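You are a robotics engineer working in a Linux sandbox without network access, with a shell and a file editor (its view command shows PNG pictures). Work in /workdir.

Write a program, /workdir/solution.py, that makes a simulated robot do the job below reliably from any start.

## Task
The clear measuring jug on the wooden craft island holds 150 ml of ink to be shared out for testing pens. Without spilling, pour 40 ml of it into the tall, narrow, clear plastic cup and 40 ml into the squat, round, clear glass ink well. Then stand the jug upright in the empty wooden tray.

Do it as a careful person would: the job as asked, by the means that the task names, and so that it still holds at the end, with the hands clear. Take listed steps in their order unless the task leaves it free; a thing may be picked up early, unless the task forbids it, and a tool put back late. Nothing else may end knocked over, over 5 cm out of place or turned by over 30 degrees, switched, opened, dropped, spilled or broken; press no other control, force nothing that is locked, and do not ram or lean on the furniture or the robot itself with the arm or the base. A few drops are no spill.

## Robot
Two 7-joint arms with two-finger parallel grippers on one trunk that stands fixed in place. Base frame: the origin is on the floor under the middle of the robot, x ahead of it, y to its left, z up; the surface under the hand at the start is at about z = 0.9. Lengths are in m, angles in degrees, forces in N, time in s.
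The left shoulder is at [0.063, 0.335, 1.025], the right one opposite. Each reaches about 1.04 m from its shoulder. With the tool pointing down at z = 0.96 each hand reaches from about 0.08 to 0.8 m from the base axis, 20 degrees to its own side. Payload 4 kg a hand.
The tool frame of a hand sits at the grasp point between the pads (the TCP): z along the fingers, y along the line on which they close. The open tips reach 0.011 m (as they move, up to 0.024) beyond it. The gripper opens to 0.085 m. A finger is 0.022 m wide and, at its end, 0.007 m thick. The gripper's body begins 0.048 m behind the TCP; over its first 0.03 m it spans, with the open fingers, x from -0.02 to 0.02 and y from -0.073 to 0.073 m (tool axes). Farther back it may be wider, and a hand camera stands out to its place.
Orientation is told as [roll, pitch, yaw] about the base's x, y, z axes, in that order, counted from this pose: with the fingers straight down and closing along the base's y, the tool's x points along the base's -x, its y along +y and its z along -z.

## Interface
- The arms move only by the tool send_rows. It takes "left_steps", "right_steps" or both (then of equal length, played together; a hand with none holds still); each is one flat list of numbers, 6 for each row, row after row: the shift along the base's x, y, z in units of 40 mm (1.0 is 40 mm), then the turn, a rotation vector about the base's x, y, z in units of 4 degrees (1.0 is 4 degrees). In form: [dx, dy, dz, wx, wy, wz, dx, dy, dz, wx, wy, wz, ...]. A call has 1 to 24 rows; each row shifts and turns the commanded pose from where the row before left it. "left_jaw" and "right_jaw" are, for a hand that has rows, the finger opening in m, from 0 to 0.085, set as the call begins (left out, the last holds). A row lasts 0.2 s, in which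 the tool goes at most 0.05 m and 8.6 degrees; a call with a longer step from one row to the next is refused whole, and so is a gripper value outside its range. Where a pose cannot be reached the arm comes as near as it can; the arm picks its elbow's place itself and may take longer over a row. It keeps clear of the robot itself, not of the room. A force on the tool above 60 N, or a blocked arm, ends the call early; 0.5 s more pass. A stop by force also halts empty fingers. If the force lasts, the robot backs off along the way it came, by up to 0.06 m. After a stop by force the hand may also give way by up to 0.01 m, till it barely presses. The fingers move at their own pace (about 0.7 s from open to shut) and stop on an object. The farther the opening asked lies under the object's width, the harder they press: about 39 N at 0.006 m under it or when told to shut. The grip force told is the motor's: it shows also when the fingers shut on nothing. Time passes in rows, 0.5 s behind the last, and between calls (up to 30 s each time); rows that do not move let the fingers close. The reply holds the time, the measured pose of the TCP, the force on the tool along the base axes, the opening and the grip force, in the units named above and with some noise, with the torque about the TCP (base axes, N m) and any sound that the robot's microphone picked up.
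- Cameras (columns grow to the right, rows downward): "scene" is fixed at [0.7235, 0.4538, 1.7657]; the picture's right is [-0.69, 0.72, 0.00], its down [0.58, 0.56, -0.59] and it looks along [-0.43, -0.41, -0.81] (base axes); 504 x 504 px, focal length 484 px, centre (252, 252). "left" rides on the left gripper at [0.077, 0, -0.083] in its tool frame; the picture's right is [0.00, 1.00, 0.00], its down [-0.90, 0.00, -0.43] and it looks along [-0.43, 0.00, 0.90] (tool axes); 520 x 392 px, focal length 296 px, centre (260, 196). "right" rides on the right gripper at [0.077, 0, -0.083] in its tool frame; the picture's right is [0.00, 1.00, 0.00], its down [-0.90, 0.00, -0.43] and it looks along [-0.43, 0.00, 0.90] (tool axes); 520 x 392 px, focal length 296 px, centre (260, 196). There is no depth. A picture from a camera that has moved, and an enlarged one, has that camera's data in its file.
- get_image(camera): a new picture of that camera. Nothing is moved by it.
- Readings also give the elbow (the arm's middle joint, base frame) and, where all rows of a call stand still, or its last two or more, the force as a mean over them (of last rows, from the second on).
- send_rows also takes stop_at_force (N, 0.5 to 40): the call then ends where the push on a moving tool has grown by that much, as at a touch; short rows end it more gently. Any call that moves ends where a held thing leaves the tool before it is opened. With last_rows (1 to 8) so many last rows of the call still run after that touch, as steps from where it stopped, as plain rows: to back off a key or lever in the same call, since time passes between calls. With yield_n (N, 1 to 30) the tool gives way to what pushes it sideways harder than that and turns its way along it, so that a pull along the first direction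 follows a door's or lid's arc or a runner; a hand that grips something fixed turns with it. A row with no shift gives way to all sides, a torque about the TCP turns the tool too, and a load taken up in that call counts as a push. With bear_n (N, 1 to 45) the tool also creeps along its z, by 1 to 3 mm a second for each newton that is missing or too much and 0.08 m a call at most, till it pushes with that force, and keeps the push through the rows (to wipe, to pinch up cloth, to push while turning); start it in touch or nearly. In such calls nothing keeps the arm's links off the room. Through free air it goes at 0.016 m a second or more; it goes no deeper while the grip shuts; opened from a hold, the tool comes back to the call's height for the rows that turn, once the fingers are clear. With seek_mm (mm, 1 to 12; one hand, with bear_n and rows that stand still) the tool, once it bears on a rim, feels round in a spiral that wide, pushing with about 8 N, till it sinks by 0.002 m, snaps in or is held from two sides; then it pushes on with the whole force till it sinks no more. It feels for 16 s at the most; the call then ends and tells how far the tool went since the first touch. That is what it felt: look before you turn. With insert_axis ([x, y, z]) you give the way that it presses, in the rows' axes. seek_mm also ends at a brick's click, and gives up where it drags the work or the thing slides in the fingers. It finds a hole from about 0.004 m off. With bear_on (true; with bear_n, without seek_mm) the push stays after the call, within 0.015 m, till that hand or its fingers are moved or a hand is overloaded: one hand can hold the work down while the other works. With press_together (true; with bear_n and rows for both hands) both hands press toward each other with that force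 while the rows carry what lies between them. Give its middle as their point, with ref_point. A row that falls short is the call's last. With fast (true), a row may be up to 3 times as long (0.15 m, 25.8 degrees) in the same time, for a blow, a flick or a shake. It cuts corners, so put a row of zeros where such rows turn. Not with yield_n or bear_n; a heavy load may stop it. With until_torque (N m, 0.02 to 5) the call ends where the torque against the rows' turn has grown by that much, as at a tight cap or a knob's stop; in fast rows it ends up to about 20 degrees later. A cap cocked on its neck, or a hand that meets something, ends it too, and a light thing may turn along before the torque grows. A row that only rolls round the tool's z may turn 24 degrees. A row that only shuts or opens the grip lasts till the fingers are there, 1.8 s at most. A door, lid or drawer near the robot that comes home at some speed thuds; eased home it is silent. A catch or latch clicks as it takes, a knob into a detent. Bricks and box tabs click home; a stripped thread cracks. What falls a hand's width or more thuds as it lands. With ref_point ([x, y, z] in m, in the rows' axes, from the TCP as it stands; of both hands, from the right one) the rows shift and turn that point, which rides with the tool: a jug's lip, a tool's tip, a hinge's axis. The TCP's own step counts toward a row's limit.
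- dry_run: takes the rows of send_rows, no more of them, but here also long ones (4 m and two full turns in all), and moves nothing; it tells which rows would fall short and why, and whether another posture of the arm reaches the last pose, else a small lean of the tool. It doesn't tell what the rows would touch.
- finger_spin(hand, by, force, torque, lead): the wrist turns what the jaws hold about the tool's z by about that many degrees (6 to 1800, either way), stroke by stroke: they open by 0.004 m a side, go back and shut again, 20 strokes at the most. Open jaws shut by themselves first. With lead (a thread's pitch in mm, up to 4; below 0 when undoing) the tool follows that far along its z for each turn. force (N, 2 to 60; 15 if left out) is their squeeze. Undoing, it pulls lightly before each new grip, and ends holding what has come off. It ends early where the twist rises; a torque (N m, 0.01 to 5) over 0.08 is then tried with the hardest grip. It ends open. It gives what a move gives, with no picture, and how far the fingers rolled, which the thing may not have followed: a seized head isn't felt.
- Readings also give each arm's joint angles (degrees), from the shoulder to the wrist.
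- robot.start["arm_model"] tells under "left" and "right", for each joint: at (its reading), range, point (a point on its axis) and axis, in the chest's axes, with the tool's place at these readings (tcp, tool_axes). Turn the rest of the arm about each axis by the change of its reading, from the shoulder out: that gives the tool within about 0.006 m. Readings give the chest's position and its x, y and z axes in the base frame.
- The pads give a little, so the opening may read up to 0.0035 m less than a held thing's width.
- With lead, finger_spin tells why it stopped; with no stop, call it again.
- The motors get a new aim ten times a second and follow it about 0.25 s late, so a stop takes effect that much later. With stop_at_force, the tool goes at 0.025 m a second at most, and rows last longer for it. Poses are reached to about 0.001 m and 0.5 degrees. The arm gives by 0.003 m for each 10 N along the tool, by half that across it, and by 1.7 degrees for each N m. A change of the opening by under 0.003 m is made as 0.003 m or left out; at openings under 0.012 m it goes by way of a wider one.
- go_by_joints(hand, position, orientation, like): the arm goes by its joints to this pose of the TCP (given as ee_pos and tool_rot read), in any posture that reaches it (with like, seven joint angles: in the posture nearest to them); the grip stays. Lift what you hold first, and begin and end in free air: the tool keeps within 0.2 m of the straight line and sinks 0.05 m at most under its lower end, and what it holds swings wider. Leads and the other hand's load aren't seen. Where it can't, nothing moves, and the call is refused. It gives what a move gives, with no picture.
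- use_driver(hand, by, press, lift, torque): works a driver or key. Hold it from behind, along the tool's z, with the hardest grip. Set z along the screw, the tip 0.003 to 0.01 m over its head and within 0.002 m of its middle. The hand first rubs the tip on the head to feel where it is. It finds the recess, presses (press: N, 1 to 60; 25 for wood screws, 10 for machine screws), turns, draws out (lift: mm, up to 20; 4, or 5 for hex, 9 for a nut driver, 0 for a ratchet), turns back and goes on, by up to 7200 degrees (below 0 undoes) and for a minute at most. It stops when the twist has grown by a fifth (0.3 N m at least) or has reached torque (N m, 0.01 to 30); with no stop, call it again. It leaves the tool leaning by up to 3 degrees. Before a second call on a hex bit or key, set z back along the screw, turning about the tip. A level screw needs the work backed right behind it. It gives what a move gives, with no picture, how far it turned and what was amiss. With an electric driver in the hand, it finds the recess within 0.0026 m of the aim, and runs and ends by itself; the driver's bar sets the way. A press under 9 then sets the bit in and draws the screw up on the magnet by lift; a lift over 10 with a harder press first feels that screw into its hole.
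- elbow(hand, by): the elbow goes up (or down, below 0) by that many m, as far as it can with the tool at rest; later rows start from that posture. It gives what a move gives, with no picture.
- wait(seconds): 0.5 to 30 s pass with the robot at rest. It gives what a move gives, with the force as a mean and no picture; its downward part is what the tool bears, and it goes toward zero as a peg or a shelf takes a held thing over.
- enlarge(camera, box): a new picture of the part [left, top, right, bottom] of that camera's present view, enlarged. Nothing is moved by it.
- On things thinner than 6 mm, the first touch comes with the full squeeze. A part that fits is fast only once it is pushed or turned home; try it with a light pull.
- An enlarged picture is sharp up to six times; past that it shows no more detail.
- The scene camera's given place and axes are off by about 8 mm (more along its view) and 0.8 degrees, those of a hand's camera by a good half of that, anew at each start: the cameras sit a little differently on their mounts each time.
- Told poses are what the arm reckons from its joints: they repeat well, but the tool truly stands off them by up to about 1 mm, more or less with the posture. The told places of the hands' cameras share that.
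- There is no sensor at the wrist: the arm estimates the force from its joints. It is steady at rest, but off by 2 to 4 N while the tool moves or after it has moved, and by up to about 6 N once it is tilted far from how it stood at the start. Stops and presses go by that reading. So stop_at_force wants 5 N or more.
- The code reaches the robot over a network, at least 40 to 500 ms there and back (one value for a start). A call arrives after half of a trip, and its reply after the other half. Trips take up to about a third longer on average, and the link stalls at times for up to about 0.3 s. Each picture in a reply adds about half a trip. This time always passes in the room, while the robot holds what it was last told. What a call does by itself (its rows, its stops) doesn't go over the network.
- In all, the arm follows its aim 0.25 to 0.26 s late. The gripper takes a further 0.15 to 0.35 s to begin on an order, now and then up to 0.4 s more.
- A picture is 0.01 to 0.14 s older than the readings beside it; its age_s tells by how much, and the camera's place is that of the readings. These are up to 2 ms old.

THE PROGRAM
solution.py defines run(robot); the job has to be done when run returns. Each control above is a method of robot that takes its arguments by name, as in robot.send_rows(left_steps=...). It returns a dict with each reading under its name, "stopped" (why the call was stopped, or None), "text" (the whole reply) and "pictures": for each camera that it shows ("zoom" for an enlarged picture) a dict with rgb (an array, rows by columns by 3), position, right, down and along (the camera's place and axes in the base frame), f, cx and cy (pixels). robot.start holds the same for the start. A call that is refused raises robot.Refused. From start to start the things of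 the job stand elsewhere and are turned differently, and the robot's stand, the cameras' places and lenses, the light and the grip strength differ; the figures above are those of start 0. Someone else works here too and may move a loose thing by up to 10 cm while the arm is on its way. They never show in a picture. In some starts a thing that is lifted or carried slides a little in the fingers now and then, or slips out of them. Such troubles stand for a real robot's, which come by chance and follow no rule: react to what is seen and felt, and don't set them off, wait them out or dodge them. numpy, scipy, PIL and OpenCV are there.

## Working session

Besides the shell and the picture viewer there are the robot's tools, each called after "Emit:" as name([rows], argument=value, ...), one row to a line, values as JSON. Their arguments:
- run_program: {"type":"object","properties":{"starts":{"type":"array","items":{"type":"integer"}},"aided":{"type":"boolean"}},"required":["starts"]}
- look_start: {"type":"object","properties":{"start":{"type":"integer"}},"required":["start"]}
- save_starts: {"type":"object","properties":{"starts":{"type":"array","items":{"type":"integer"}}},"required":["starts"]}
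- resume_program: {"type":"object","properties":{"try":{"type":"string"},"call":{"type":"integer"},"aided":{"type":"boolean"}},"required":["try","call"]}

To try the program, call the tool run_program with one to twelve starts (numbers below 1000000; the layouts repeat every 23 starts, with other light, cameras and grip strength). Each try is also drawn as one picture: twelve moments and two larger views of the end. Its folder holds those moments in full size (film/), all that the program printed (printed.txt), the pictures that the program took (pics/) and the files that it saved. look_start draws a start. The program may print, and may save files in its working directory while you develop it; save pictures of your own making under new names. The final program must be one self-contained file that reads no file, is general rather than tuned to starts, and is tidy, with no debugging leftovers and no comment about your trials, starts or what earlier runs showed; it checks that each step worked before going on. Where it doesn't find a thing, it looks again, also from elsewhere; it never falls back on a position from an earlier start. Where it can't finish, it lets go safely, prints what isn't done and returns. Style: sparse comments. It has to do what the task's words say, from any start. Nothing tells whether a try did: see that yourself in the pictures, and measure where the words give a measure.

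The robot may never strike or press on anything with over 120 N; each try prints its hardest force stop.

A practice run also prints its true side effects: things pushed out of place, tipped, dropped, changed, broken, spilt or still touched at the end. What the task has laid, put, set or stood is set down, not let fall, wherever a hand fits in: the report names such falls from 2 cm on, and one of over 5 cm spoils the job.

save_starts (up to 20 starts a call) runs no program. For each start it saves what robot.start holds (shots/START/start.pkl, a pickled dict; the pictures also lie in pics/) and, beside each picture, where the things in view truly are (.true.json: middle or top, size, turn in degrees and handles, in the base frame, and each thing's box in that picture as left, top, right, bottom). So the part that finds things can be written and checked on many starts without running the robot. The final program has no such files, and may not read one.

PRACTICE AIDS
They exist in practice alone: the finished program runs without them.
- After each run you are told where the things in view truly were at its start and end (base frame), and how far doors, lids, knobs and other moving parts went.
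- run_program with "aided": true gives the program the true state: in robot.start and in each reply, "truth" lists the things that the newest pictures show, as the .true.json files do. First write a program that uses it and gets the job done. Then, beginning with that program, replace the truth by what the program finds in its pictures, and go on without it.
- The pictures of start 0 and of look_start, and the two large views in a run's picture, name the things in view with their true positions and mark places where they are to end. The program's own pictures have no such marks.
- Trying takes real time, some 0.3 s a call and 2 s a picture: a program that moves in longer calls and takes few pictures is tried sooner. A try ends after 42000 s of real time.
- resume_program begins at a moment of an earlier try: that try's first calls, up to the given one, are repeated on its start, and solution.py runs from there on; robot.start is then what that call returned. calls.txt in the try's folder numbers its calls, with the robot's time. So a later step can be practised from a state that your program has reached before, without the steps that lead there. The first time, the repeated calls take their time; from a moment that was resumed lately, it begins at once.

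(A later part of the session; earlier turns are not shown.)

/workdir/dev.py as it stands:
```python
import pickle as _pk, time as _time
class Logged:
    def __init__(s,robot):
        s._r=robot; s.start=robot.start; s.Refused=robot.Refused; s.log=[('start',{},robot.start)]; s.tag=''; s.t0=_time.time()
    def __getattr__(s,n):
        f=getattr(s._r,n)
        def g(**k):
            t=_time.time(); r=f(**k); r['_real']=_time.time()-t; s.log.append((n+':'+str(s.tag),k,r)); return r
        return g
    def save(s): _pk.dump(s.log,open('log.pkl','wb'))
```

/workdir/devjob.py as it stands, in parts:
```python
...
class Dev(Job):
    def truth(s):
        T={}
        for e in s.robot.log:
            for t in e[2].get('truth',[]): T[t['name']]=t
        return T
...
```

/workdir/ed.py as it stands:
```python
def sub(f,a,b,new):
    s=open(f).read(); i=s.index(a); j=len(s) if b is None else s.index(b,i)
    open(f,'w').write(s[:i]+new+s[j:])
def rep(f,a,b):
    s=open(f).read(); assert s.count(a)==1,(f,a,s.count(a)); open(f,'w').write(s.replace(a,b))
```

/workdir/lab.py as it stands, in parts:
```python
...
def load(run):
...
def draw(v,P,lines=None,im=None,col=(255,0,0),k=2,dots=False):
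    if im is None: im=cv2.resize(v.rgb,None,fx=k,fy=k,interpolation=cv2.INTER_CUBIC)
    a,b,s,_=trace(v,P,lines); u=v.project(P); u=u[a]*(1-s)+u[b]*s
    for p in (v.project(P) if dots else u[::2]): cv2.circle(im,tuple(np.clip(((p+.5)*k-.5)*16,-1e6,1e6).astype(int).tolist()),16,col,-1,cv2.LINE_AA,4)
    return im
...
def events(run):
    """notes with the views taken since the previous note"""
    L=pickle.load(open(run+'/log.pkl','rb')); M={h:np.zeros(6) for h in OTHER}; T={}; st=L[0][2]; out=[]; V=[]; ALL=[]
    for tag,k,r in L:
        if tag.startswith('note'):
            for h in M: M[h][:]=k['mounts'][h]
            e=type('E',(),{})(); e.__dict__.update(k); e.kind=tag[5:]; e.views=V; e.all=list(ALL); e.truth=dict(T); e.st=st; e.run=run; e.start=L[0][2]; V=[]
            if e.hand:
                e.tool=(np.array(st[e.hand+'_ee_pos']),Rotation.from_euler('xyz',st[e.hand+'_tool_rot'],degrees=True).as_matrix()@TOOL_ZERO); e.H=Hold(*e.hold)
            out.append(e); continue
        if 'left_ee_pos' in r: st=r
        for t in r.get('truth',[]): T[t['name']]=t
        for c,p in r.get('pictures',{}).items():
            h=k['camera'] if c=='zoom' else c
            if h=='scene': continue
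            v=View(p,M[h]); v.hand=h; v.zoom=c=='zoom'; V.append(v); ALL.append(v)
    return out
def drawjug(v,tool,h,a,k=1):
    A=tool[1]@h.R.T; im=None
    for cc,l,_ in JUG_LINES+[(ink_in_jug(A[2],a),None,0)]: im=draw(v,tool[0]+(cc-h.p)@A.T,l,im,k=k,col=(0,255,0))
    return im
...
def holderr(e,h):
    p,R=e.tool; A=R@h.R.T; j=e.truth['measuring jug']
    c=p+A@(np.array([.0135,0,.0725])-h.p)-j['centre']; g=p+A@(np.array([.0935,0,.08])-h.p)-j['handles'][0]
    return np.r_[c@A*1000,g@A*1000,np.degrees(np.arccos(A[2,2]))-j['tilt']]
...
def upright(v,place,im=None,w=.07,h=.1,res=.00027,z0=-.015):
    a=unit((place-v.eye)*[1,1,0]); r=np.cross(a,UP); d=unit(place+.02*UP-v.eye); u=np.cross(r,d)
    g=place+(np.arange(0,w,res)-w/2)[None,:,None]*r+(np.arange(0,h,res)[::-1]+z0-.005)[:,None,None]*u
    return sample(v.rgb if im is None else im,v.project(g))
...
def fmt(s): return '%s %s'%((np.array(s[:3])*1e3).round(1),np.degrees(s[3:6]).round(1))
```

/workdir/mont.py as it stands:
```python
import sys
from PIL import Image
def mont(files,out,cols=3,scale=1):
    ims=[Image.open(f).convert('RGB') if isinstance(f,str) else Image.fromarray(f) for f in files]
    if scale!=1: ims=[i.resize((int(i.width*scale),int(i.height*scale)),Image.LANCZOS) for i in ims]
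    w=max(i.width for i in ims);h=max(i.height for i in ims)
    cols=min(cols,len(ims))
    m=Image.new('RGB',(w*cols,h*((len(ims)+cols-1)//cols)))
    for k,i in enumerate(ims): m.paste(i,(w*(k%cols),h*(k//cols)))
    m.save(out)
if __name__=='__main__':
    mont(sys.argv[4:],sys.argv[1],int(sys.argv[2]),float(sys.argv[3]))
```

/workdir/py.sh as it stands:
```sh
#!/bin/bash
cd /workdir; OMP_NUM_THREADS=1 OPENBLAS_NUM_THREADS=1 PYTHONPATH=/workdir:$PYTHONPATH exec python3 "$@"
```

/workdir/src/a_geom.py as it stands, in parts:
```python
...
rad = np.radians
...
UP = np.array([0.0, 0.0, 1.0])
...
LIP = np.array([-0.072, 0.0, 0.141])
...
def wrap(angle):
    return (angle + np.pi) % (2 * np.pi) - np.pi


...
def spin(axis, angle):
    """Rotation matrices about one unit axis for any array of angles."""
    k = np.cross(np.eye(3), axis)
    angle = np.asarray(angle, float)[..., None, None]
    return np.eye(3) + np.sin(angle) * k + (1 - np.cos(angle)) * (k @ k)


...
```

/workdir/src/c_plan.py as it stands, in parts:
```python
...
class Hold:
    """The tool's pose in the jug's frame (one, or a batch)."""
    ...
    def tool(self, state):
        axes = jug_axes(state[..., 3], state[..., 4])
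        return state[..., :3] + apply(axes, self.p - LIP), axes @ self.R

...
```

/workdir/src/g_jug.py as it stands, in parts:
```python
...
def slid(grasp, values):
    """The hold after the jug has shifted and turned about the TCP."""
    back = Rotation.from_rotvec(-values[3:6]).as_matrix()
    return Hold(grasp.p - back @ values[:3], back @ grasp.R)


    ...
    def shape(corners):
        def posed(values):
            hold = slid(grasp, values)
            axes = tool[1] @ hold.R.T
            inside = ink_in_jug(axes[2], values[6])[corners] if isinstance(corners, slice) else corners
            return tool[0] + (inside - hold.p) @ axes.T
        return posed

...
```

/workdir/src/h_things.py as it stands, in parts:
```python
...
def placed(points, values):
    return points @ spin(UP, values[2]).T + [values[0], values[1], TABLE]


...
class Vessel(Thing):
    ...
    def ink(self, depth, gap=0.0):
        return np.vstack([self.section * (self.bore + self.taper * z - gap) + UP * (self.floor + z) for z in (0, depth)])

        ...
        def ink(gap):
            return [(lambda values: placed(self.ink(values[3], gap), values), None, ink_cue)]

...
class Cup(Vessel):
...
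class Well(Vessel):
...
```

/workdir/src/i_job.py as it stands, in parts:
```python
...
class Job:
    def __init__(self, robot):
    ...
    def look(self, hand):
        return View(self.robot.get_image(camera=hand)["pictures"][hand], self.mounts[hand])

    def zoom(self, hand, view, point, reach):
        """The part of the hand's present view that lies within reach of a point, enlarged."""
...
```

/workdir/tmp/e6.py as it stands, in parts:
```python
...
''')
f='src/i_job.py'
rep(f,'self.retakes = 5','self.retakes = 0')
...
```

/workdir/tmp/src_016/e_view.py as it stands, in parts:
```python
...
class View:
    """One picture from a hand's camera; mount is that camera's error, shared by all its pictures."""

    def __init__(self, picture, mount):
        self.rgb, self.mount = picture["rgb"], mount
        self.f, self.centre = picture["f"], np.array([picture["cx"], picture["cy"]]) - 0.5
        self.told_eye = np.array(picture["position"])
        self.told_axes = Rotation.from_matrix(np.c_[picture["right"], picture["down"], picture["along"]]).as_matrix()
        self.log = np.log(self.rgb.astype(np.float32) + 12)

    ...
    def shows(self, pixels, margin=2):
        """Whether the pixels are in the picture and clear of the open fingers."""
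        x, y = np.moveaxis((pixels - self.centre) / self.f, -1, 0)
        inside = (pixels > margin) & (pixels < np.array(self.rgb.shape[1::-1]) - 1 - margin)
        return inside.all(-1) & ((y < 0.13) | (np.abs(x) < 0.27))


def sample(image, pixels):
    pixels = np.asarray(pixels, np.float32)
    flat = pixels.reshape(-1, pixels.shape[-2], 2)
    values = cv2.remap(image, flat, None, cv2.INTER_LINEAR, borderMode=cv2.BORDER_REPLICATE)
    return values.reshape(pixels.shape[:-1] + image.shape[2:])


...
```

```bash
cd /workdir && cat > tmp/t3.py <<'E'
from lab import *
def tslide(e,g):
    r=least_squares(lambda x:np.r_[holderr(e,slid(g,x))*[1,1,1,1,1,1,.7],x*[1000,30,20,5,2,2]],np.zeros(6)); return r.x
if __name__=='__main__':
  for run in sorted(glob.glob('runs/%s_*'%sys.argv[1])):
    if len(sys.argv)>2 and run[-3:] not in sys.argv[2:]: continue
    E=events(run); out=[]; last=None
    for e in E:
        if e.kind in('shut','lifted','hold') and e.hand:
            g=Hold(*e.grasped); s=tslide(e,g); w=e.st[e.hand+'_grip_width']*1000
            if e.kind=='shut': out.append('lean%.0f F%.0f'%(np.degrees(np.arcsin(-g.R[2,2])),e.st[e.hand+'_grip_force'])); sg=np.sign(g.R[1,2])
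            v=np.r_[s[1]*1e3*sg,s[2]*1e3,np.degrees(s[3:])]
            if last is None or np.abs(v-last).max()>1.5 or e.kind!='hold':
                txt='%s y%.0f z%.0f r%.0f p%.1f t%.1f w%.1f'%(e.kind[0],*v,w)
                if e.kind=='hold':
                    H=Hold(*e.new); d=((LIP-H.p)@H.R-(LIP-slid(g,s).p)@slid(g,s).R)@g.R.T; txt+=' e%s'%(d*1e3).round().astype(int)
                out.append(txt); last=v
        elif e.kind=='dose': out.append('(%.0f)'%(e.held-e.amount))
    print(run[-3:],'; '.join(out))
E
./py.sh tmp/t3.py 017; grep -E "touch| in " runs/017_*/notes.txt | awk '{print substr($1,15,3),$2,$3,$NF}' | tr '\n' ';'; tail -8 runs/017_start304/notes.txt
```

```text
289 lean-0 F45; s y-5 z0 r-0 p-0.2 t5.6 w9.7; l y-5 z-0 r0 p0.1 t4.9 w9.7; h y-5 z-0 r-0 p-0.2 t2.3 w9.7 e[-2  6  0]; (14); h y-4 z1 r2 p-0.2 t2.4 w9.7 e[-1  6  1]; (14); (19); h y-1 z1 r1 p-0.5 t1.4 w9.7 e[1 1 2]; (20); h y-2 z1 r-1 p-0.3 t1.4 w9.7 e[ 2 -9  3]; (9); h y3 z0 r1 p0.1 t1.7 w9.7 e[ 1 -4  1]; (11); h y6 z0 r4 p-0.4 t2.3 w9.7 e[-1  1 -1]
290 lean-0 F24; s y-0 z0 r0 p-0.2 t0.6 w10.0; l y0 z0 r0 p-0.4 t0.6 w10.0; (21); (5); (12); h y1 z1 r-2 p0.2 t1.0 w10.0 e[ 0 -3  1]; (18); (12); (11); h y2 z2 r-5 p-1.2 t3.1 w9.6 e[2 1 5]
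293 lean-0 F26; s y0 z-0 r0 p-0.2 t1.4 w10.3; l y1 z0 r0 p-0.2 t0.5 w10.3; (15); (16); h y0 z2 r-1 p-0.8 t3.2 w9.6 e[-1 -5  1]; (11); h y12 z2 r0 p-0.7 t2.1 w10.1 e[-1 -4  1]; (22); (7); (10); h y14 z3 r0 p-0.5 t2.4 w10.1 e[0 0 1]
294 lean-0 F42; s y2 z-0 r-0 p0.2 t0.6 w10.4; l y2 z-0 r-0 p-0.0 t0.6 w10.4; h y0 z2 r-3 p-0.2 t2.2 w9.7 e[ 0 -7  1]; (25); h y-1 z2 r-1 p-0.5 t2.5 w9.7 e[ 0 -4  0]; (16); (19); (12); (8); h y-3 z2 r3 p-1.2 t2.7 w9.7 e[3 0 5]
297 lean-0 F38; s y3 z-0 r0 p-0.1 t2.0 w9.9; l y3 z0 r-0 p0.1 t2.0 w9.9; h y5 z1 r-3 p0.2 t2.0 w9.9 e[-1 -1  0]; h y3 z-0 r1 p0.2 t2.4 w9.9 e[0 5 0]; (13); (19); h y4 z2 r1 p0.1 t2.5 w9.9 e[0 1 0]; (8); h y2 z2 r-1 p-0.7 t2.2 w9.5 e[ 0 -6 -1]; (16); h y2 z2 r1 p-0.1 t2.7 w9.5 e[-1 -5 -1]; (14); h y0 z2 r3 p-0.4 t2.0 w9.5 e[-1 -5 -1]; (8); h y-2 z2 r5 p-0.4 t2.3 w9.5 e[-1 -3 -2]
298 lean24 F31; s y1 z-0 r-0 p1.2 t-0.0 w10.9; l y1 z-0 r0 p1.1 t0.4 w10.9; h y2 z-2 r-2 p1.8 t2.0 w10.5 e[0 1 0]; (8); h y3 z-0 r-2 p0.5 t2.8 w10.1 e[1 1 0]; (34); h y2 z1 r0 p-0.9 t-0.8 w9.7 e[ 2 12  2]; (26); (15); h y7 z-1 r-4 p-0.8 t-0.7 w10.1 e[ 3 13  2]; lean-0 F30; s y3 z-0 r-0 p0.0 t-0.3 w10.5; l y3 z0 r0 p0.3 t-0.3 w10.5; h y1 z2 r2 p-0.6 t3.1 w9.7 e[ 3 14 15]
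300 lean12 F38; s y2 z0 r0 p0.2 t0.0 w10.4; l y1 z-1 r0 p0.8 t0.1 w10.4; (14); (14); (20); h y0 z2 r1 p-0.6 t-1.1 w9.7 e[-1 -4  2]; (24); (8); h y2 z2 r-2 p-0.1 t-0.9 w9.7 e[-1  9 -2]; (2); (3); h y6 z1 r-10 p-0.3 t-1.8 w9.7 e[-2  1  0]
304 lean-0 F36; s y-1 z0 r0 p-0.2 t0.2 w10.0; l y-1 z-0 r-0 p0.3 t0.5 w10.0; (20); (7); (8); (5); (17); (13); (9)
289 in None None;289 touch stopped -0.0023;290 in None None;290 touch stopped 0.0044;293 in None None;293 touch stopped -0.0033;294 in None None;294 touch stopped -0.0017;297 in None None;297 touch stopped -0.001;298 in None None;298 touch stopped 0.0034;298 in None None;298 touch stopped 0.0073;300 in None None;300 touch stopped -0.001;304 in None None;304 touch stopped 0.0028;164 leg tray left r1 c0.2
176 confirm tray 1,2,0 m0.33
176 hold z-0 p0.7 y1.1 m0.24 tilt 1.9/3 e[0 2 1][0 2 0] w10.0
182 touch stopped in row 8 (left hand): the force on the too 0.0028
188 confirm jug -1,9,-5 m0.05
206 search jug -0,1,-20 m0.19
218 search jug -1,1,-19 m0.35
238 search jug -0,-1,1 m0.15
```

```bash
cd /workdir && grep -h "confirm jug" runs/017_*/notes.txt | tr '\n' ';'; cat > tmp/t4.py <<'E'
from lab import *
E=events('runs/017_start'+sys.argv[1]); ims=[]
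for e in E:
    if e.kind=='confirm' and e.name=='jug' and not ims: ims+=[v.rgb for v in e.views[-2:]]
    if e.kind=='in': ims+=[v.rgb for v in e.views]
    if e.kind=='lifted': ims.append(e.views[0].rgb)
H=[e for e in E if e.kind=='hold']
for k in eval(sys.argv[2]):
    e=H[k]; h=Hold(*e.new); ims+=[drawjug(v,e.tool,h,e.amount) for v in e.views[-2:]]
ims=[cv2.resize(i,(520,392)) for i in ims]; ims+=[ims[0]*0]*(-len(ims)%3)
cv2.imwrite('tmp/a.png',np.vstack([np.hstack(ims[k:k+3]) for k in range(0,len(ims),3)])[...,::-1])
E
./py.sh tmp/t4.py 293 "[1,5,-1]"
```

```text
75 confirm jug -1,4,-6 m0.10;186 confirm jug -3,2,1 m0.12;79 confirm jug 1,-1,-0 m0.13;194 confirm jug 1,3,2 m0.09;89 confirm jug 1,-3,-1 m0.18;227 confirm jug -0,1,2 m0.02;83 confirm jug 1,1,-1 m0.15;178 confirm jug 1,3,-3 m0.07;79 confirm jug 1,-0,-2 m0.11;195 confirm jug 3,7,-0 m0.06;85 confirm jug -2,0,1 m0.13;183 confirm jug -0,-0,-1 m0.14;202 confirm jug -1,2,1 m0.16;240 confirm jug -1,8,-5 m0.04;94 confirm jug -1,2,-0 m0.18;246 confirm jug 0,2,-2 m0.10;68 confirm jug -1,0,-0 m0.13;188 confirm jug -1,9,-5 m0.05;
```

View /workdir/tmp/a.png

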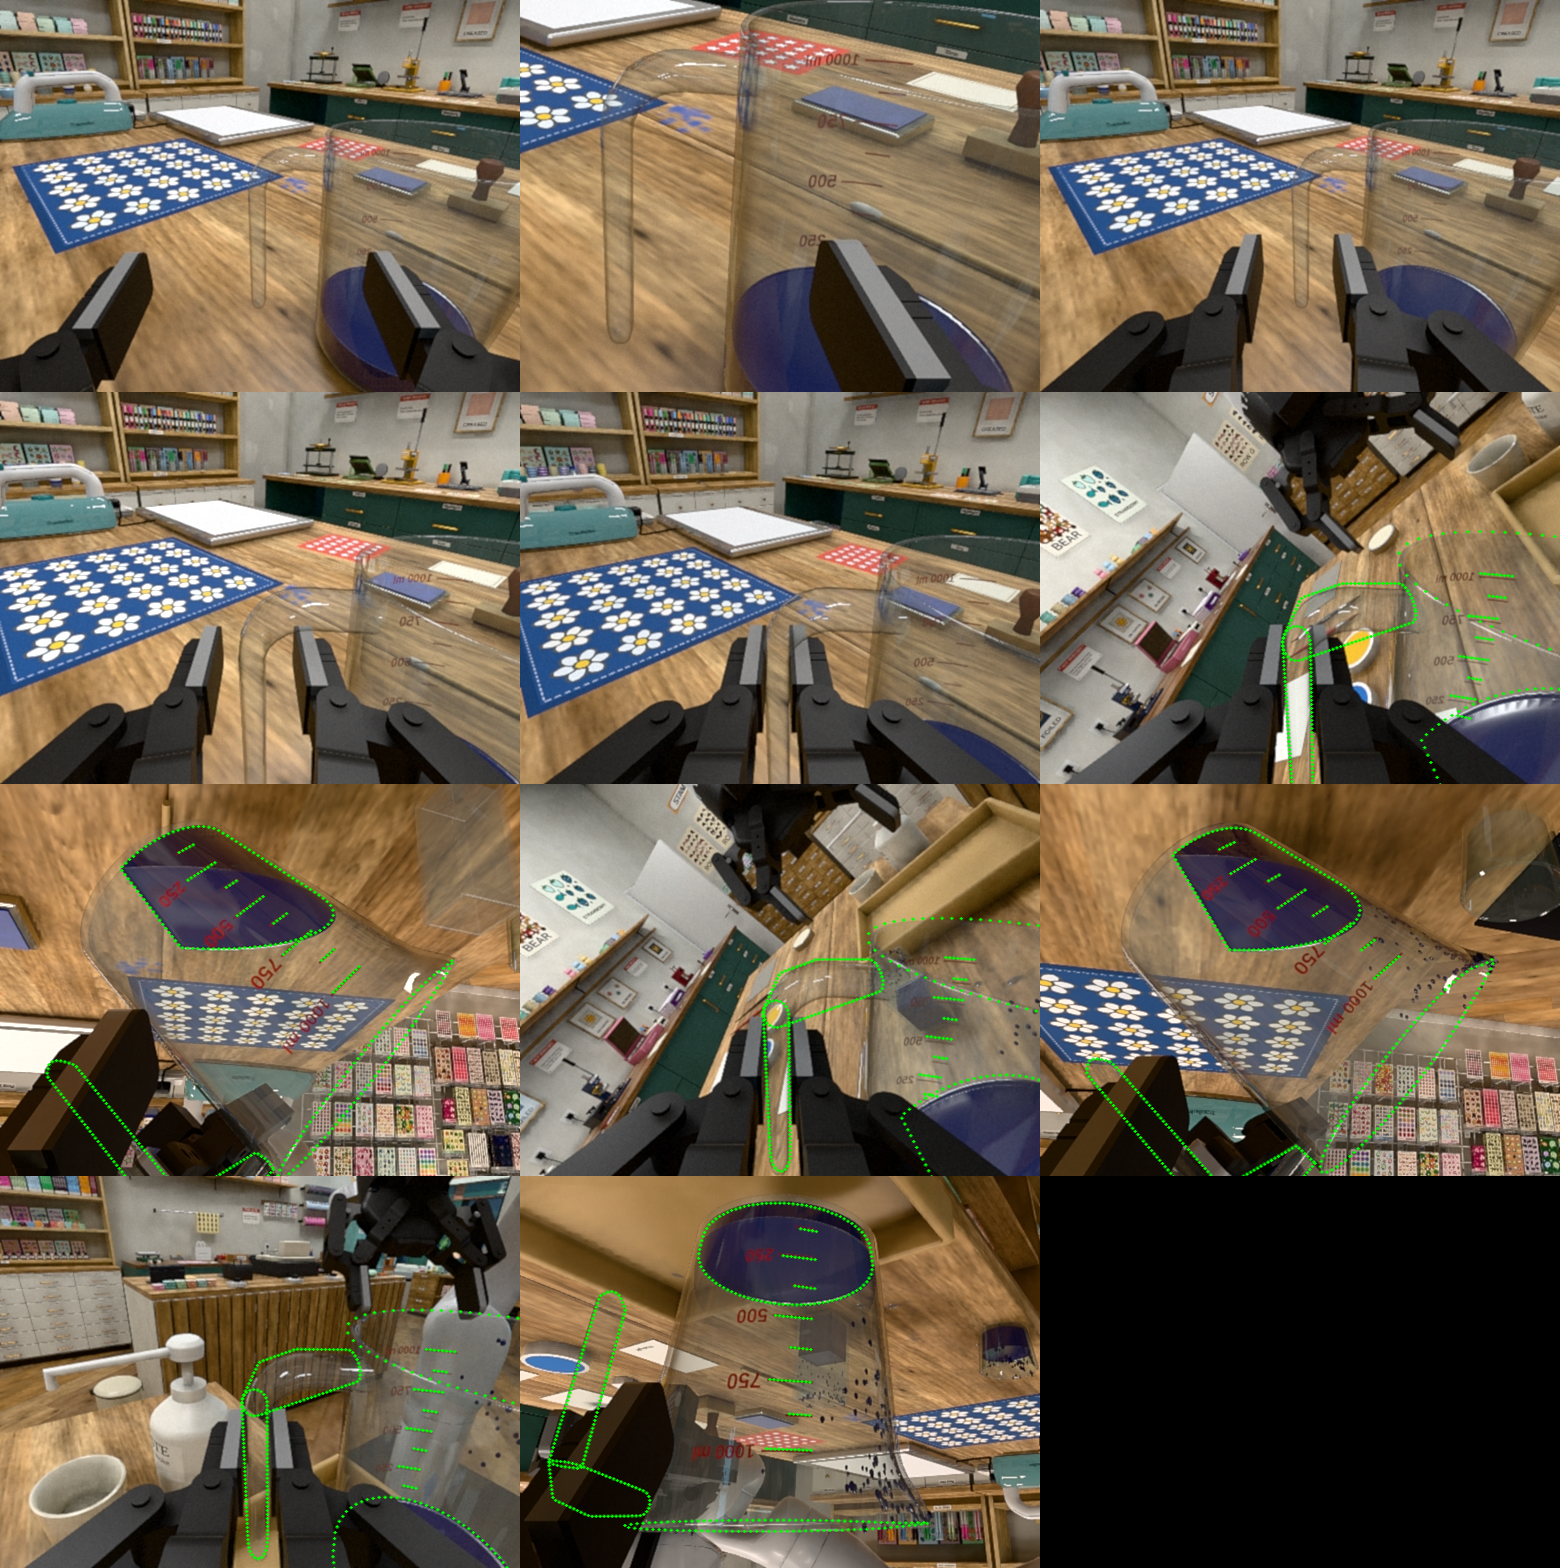

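```bash
cd /workdir && cat > tmp/t5.py <<'E'
import pickle
L=pickle.load(open('runs/017_start293/log.pkl','rb')); n=0
for i,(tag,k,r) in enumerate(L):
    if tag.startswith('note:hold'):
        n+=1
        if n in(6,):
            for t,k2,r2 in L[i-2:i]: print(t,k2,[x for x in r2.get('truth',[]) if 'jug' in x['name']])
E
python3 tmp/t5.py; grep -v -E "confirm|search" runs/017_start300/notes.txt | cut -c1-100;  grep -v -E "confirm|search" runs/017_start289/notes.txt | cut -c1-100 | head -14
```

```text
get_image: {'camera': 'left'} [{'name': 'measuring jug', 'centre': [0.447, 0.163, 1.007], 'size': [0.173, 0.12, 0.145], 'yaw': 18.0, 'tilt': 50, 'foot_top_z': [0.893, 1.12], 'handles': [[0.491, 0.177, 1.073]]}]
enlarge: {'camera': 'right', 'box': [64, 102, 355, 322]} [{'name': 'measuring jug', 'centre': [0.447, 0.163, 1.007], 'size': [0.173, 0.12, 0.145], 'yaw': 18.0, 'tilt': 50, 'foot_top_z': [0.893, 1.12], 'handles': [[0.491, 0.177, 1.073]]}]
68 leg cup left r3 c3.4
102 in None
104 shut 0.0104
107 lifted 0.0104
107 leg cup left r3 c2.4
127 hold z2 p0.1 y1.3 m0.15 tilt 49.9/49 e[-1  1  1][-1  3  3] w10.4
132 hold z2 p0.0 y1.3 m0.15 tilt 50.2/49 e[0 1 1][-1  3  3] w10.4
139 dose 72.20 V150 +13.5 now 13.5 b81
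139 hold z3 p-0.5 y1.4 m0.15 tilt 50.7/49 e[0 0 0][-1  3  3] w10.4
149 dose 73.70 V136 +14.5 now 28.0 b92
149 hold z1 p0.7 y2.4 m0.16 tilt 49.4/49 e[0 0 1][0 4 2] w10.4
158 dose 74.20 V122 +19.7 now 47.7 b96
158 leg well left r2 c0.3
176 hold z5 p-0.6 y1.7 m0.10 tilt 50.7/51 e[ 0 -2  2][-1  2  2] w9.7
180 hold z7 p0.7 y1.9 m0.10 tilt 49.5/51 e[-3 -5  6][-2 -1  5] w9.7
188 dose 77.15 V102 +24.3 now 24.3 b96
188 hold z1 p0.8 y0.8 m0.14 tilt 50.1/51 e[-1 -4  0][-1  0 -1] w9.7
199 dose 76.20 V78 +8.3 now 32.6 b83
199 hold z3 p-0.6 y-0.7 m0.17 tilt 51.4/51 e[0 0 1][0 1 1] w9.7
209 dose 76.95 V70 +2.4 now 35.0 b78
209 hold z4 p-1.0 y-0.9 m0.17 tilt 50.5/50 e[-1 -1  1][-1  0  2] w9.7
219 dose 77.20 V67 +2.7 now 37.7 b90
219 leg tray left r1 c1.5
232 hold z2 p-0.7 y-0.8 m0.21 tilt 0.7/1 e[-1  0  1][-1  2  1] w9.7
240 touch stopped in row 10 (left hand): the force on the to -0.001
54 leg cup left r3 c2.4
80 in None
82 shut 0.0097
84 lifted 0.0097
84 leg cup left r3 c1.2
98 hold z2 p-0.8 y-1.7 m0.17 tilt 50.8/50 e[-1  4  0][-1 -2  2] w9.7
101 hold z2 p-0.6 y-1.1 m0.19 tilt 49.9/50 e[-1  4  0][-1 -1  1] w9.7
107 dose 72.20 V150 +14.5 now 14.5 b81
107 hold z2 p-0.3 y-1.2 m0.19 tilt 49.4/49 e[0 4 0][-1 -2  1] w9.7
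115 dose 73.50 V136 +13.9 now 28.3 b90
115 hold z1 p0.7 y-0.5 m0.20 tilt 48.6/49 e[0 3 1][-1 -2  1] w9.7
123 dose 74.05 V122 +19.2 now 47.6 b94
123 leg well left r2 c1.0
138 hold z1 p0.0 y-1.9 m0.14 tilt 50.8/51 e[1 1 1][ 0 -5  0] w9.7
```

```bash
cd /workdir && cat > tmp/t6.py <<'E'
from lab import *
rows=[]
for n,name in eval(sys.argv[2]):
    E=events('runs/%s_start%d'%(sys.argv[1],n)); ims=[]
    for a,e in zip(E,E[1:]):
        if e.kind=='dose' and name in e.name:
            v=a.views[-1]; th=Cup() if name=='cup' else Well(); th.values=e.values[e.name]
            ds=np.arange(0,.06,.0001); d=np.interp(e.now,1e6*th.area*(th.bore+th.taper*ds/2)**2*ds,ds)
            im=draw(v,placed(th.ink(d),th.values),None,k=1,col=(0,255,0)); u=np.ascontiguousarray(upright(v,th.place,im,w=.08,h=.11,res=.0003)); cv2.putText(u,'%d %.1f'%(n,e.now),(5,20),0,.6,(255,255,255),2); ims.append(u)
    rows+=ims
rows+=[rows[0]*0]*(-len(rows)%6)
cv2.imwrite('tmp/a.png',np.vstack([np.hstack(rows[k:k+6]) for k in range(0,len(rows),6)])[...,::-1])
E
./py.sh tmp/t6.py 017 "[(289,'cup'),(300,'cup'),(300,'well'),(298,'cup')]"
```

```text
(no output)
```

View /workdir/tmp/a.png

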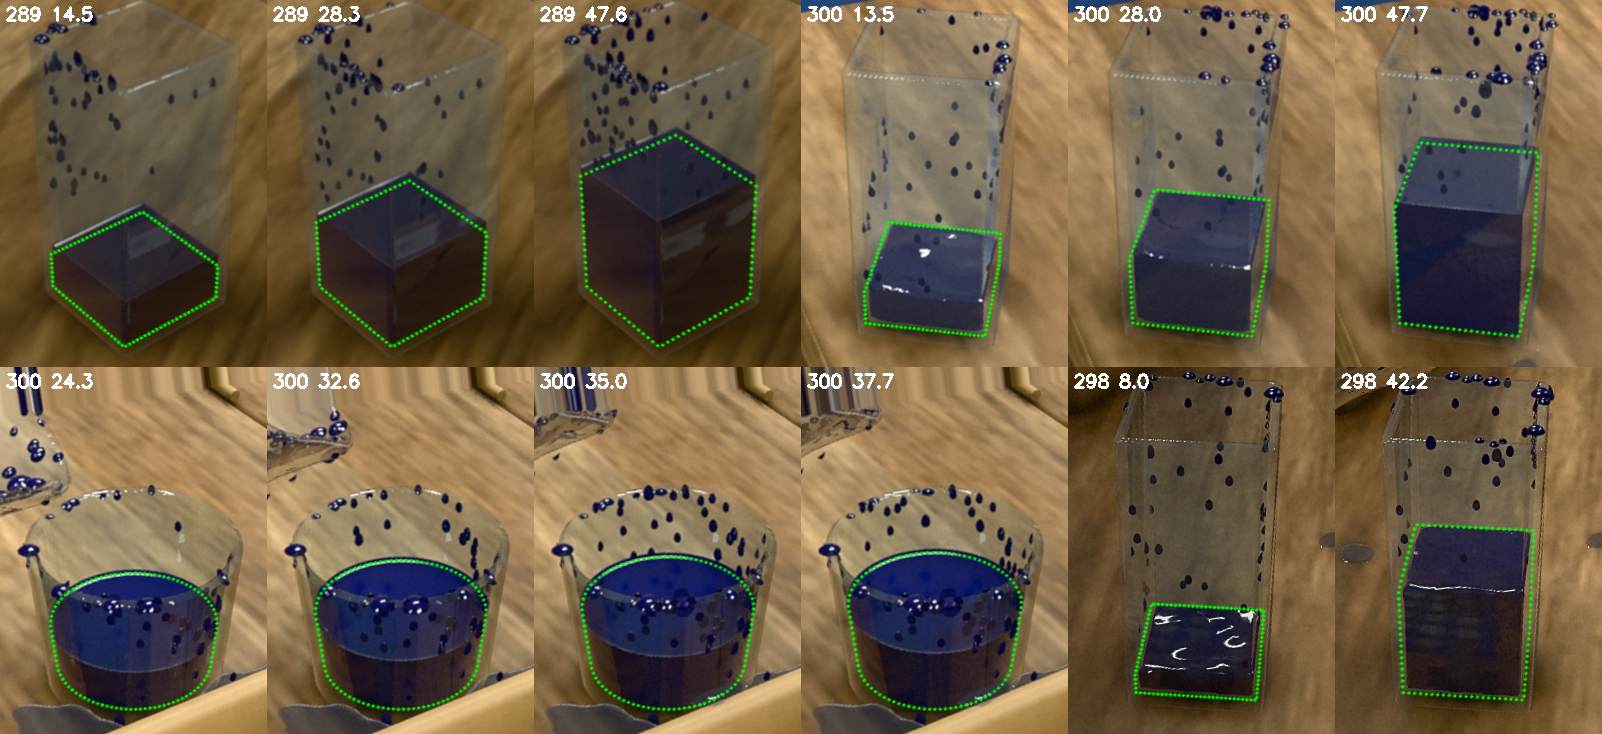

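```bash
cd /workdir && cat > tmp/e7.py <<'E'
from ed import *
f='src/e_view.py'
rep(f,'''    def __init__(self, picture, mount):
        self.rgb, self.mount = picture["rgb"], mount
''','''    def __init__(self, picture, mount, shut=False):
        self.rgb, self.mount, self.shut = picture["rgb"], mount, shut
''')
sub(f,'        """Whether the pixels are in','\n\ndef sample','''        """Whether the pixels are in the picture and clear of the fingers."""
        x, y = np.moveaxis((pixels - self.centre) / self.f, -1, 0)
        inside = (pixels > margin) & (pixels < np.array(self.rgb.shape[1::-1]) - 1 - margin)
        clear = (np.abs(x) > 0.16) & (y < 0.23 + 0.6 * np.abs(x)) if self.shut else np.abs(x) < 0.27
        return inside.all(-1) & ((y < 0.11) | clear)
''')
rep('src/i_job.py','["pictures"][hand], self.mounts[hand])\n\n    def zoom','["pictures"][hand], self.mounts[hand], hand == self.hand)\n\n    def zoom')
rep('lab.py',"v=View(p,M[h]); v.hand=h; v.zoom=c=='zoom'; V.append(v)","v=View(p,M[h],st[h+'_grip_width']<.04); v.hand=h; v.zoom=c=='zoom'; V.append(v)")
E
./py.sh tmp/e7.py; cat > tmp/th.py <<'E'
from lab import *
import multiprocessing as mp
def tres(e,h):
    p,R=e.tool; A=R@h.R.T; j=e.truth['measuring jug']; half=np.abs(A[2])@[.0865,.06,.0725]
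    return np.r_[holderr(e,h)*[1,1,1,1,1,1,1], (half-np.diff(j['foot_top_z'])[0]/2)*1500, np.degrees(wrap(np.arctan2(A[1,0],A[0,0])-rad(j['yaw'])))]
def tslides(e,g):
    return [least_squares(lambda x:np.r_[tres(e,slid(g,x)),x*[1000,10,20,2,10,2]],[0,0,0,r,0,0]).x for r in(-.1,.1)]
def build(runs):
    S=[]
    for run in runs:
        for e in events(run):
            if e.kind=='hold':
                g=Hold(*e.grasped); own=[v for v in e.views if v.hand==e.hand][-1:]; oth=[v for v in e.views if v.hand!=e.hand and v.zoom][-1:]
                if oth and e.views[-1] is not oth[0]: oth=[]
                for v in own+oth: v.mount=v.mount.copy()
                A=e.tool[1]@g.R.T; b=(oth[0].eye-e.tool[0])@spin(UP,np.arctan2(A[1,0],A[0,0]))+[.1,0,0] if oth else [np.nan]*3
                S.append(dict(run=run[5:8]+run[-3:],g=g,tool=e.tool,V=e.amount,views=own+oth,true=tslides(e,g),tilt=np.arccos(A[2,2]),w=e.st[e.hand+'_grip_width'],bear=np.degrees(np.arctan2(b[1],b[0]))))
    return S
def lip(d,s): h=slid(d['g'],s); return ((LIP-h.p)@h.R)@d['g'].R.T
def score(S,R,show=0):
    A=[]
    for d,r in zip(S,R):
        t=min(d['true'],key=lambda t:abs(t[3]-r[0][3])); a=np.r_[(lip(d,r[0])-lip(d,t))*1e3,(r[0]-t)[1]*1e3,np.degrees((r[0]-t)[3:6])]; A.append(a)
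        if show and np.abs(a[:4]).max()>show: print(d['run'],'t%.0f b%.0f'%(np.degrees(d['tilt']),d['bear']),fmt(t),'|',fmt(r[0]),'m%.2f'%r[1],a[:3].round(0))
    A=np.array(A); print('rms',np.sqrt((A**2).mean(0)).round(1),'max',np.abs(A).max(0).round(1),'mean',A.mean(0).round(1)); return A
S=build(sorted(glob.glob('runs/017_*')+glob.glob('runs/018_*')))
if __name__=='__main__':
    last=None
    for d in S:
        t=d['true'][1]; sg=np.sign(d['g'].R[1,2])
        if d['run']!=last: print('\n',d['run'],'side%d'%sg,end=' '); last=d['run']
        print('[y%.0f z%.0f r%.0f p%.1f t%.1f]'%(t[1]*1e3*sg,t[2]*1e3,*np.degrees(t[3:])),end='')
E
./py.sh tmp/th.py
```

```text
 017289 side-1 [y-3 z0 r3 p-0.2 t2.4][y-2 z2 r4 p-0.7 t2.7][y2 z1 r14 p-0.0 t2.9][y2 z1 r15 p0.1 t3.0][y2 z1 r8 p-0.4 t1.9][y2 z1 r9 p-0.2 t1.9][y1 z1 r5 p-0.4 t1.6][y6 z1 r8 p0.2 t2.3][y6 z0 r4 p-0.4 t2.1]
 017290 side1 [y-1 z-0 r2 p0.0 t0.7][y-2 z0 r2 p-0.0 t0.5][y-2 z-0 r3 p0.1 t0.5][y-2 z-0 r3 p0.4 t0.5][y-2 z0 r4 p0.0 t0.8][y-2 z0 r3 p0.2 t0.7][y-2 z0 r3 p0.5 t0.7][y-3 z-1 r5 p0.4 t1.3][y-3 z1 r6 p-1.0 t4.0]
 017293 side-1 [y2 z-0 r2 p0.7 t1.2][y1 z0 r2 p0.3 t1.3][y2 z-0 r1 p1.2 t1.2][y2 z3 r3 p-0.8 t3.2][y14 z2 r4 p-0.5 t2.2][y12 z2 r1 p-0.1 t2.2][y14 z2 r0 p-0.0 t2.0][y14 z3 r1 p-0.3 t2.1][y15 z3 r2 p-0.5 t2.2]
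 017294 side1 [y-2 z2 r3 p-0.2 t3.0][y-5 z1 r7 p-0.3 t2.9][y-5 z1 r8 p-0.3 t2.8][y-5 z1 r7 p-0.5 t2.8][y-5 z1 r7 p-0.5 t2.8][y-4 z1 r7 p-0.4 t3.2][y-5 z1 r7 p-0.5 t2.9][y-3 z2 r4 p-1.2 t2.7]
 017297 side1 [y0 z-0 r5 p0.2 t2.2][y-3 z-2 r11 p0.5 t2.2][y-1 z-1 r10 p0.2 t2.8][y-2 z0 r11 p0.4 t2.8][y-2 z2 r8 p-0.6 t3.1][y-1 z2 r7 p-0.3 t3.2][y-1 z2 r7 p-0.3 t3.2][y-1 z2 r7 p-0.5 t3.0][y-2 z2 r6 p-0.4 t2.3]
 017298 side1 [y-2 z-2 r6 p1.9 t1.4][y-0 z-3 r2 p1.8 t2.0][y-1 z-1 r5 p0.7 t2.9][y3 z2 r-2 p-1.0 t-1.9][y5 z2 r-7 p-1.0 t-2.2][y6 z2 r-7 p-0.7 t-2.0][y7 z-1 r-4 p-0.9 t-1.5][y1 z1 r2 p-0.4 t3.0]
 017300 side1 [y1 z-1 r-0 p1.0 t0.0][y1 z-1 r0 p1.3 t-0.0][y1 z-1 r-0 p1.4 t-0.5][y1 z-1 r0 p1.2 t-0.1][y-3 z2 r6 p-0.5 t-1.5][y-2 z1 r6 p-0.5 t-1.4][y1 z1 r-1 p-0.3 t-2.0][y6 z2 r-11 p-0.2 t-2.0][y7 z2 r-11 p-0.5 t-2.0][y6 z1 r-10 p-0.5 t-1.7]
 017304 side-1 [y0 z1 r2 p-0.0 t0.8][y2 z0 r6 p0.4 t0.8][y2 z1 r6 p-0.0 t1.0][y2 z1 r5 p0.4 t0.8][y2 z0 r5 p0.2 t0.8][y2 z1 r5 p-0.2 t0.9][y2 z1 r5 p0.0 t0.9][y2 z0 r5 p-0.0 t0.6][y2 z0 r6 p0.0 t0.9][y2 z1 r6 p-0.1 t1.2]
```

```bash
cd /workdir && wc -l src/*.py && cat build.sh
```

```text
   72 src/a_geom.py
  100 src/b_arm.py
  163 src/c_plan.py
  139 src/d_robot.py
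  110 src/e_view.py
  115 src/f_fit.py
  123 src/g_jug.py
  262 src/h_things.py
  444 src/i_job.py
 1528 total
#!/bin/bash
cd /workdir; cat src/*.py dev.py devjob.py "$@" > solution.py; python3 -c "import ast;ast.parse(open('solution.py').read())" && python3 -m pyflakes solution.py 2>/dev/null | head
```

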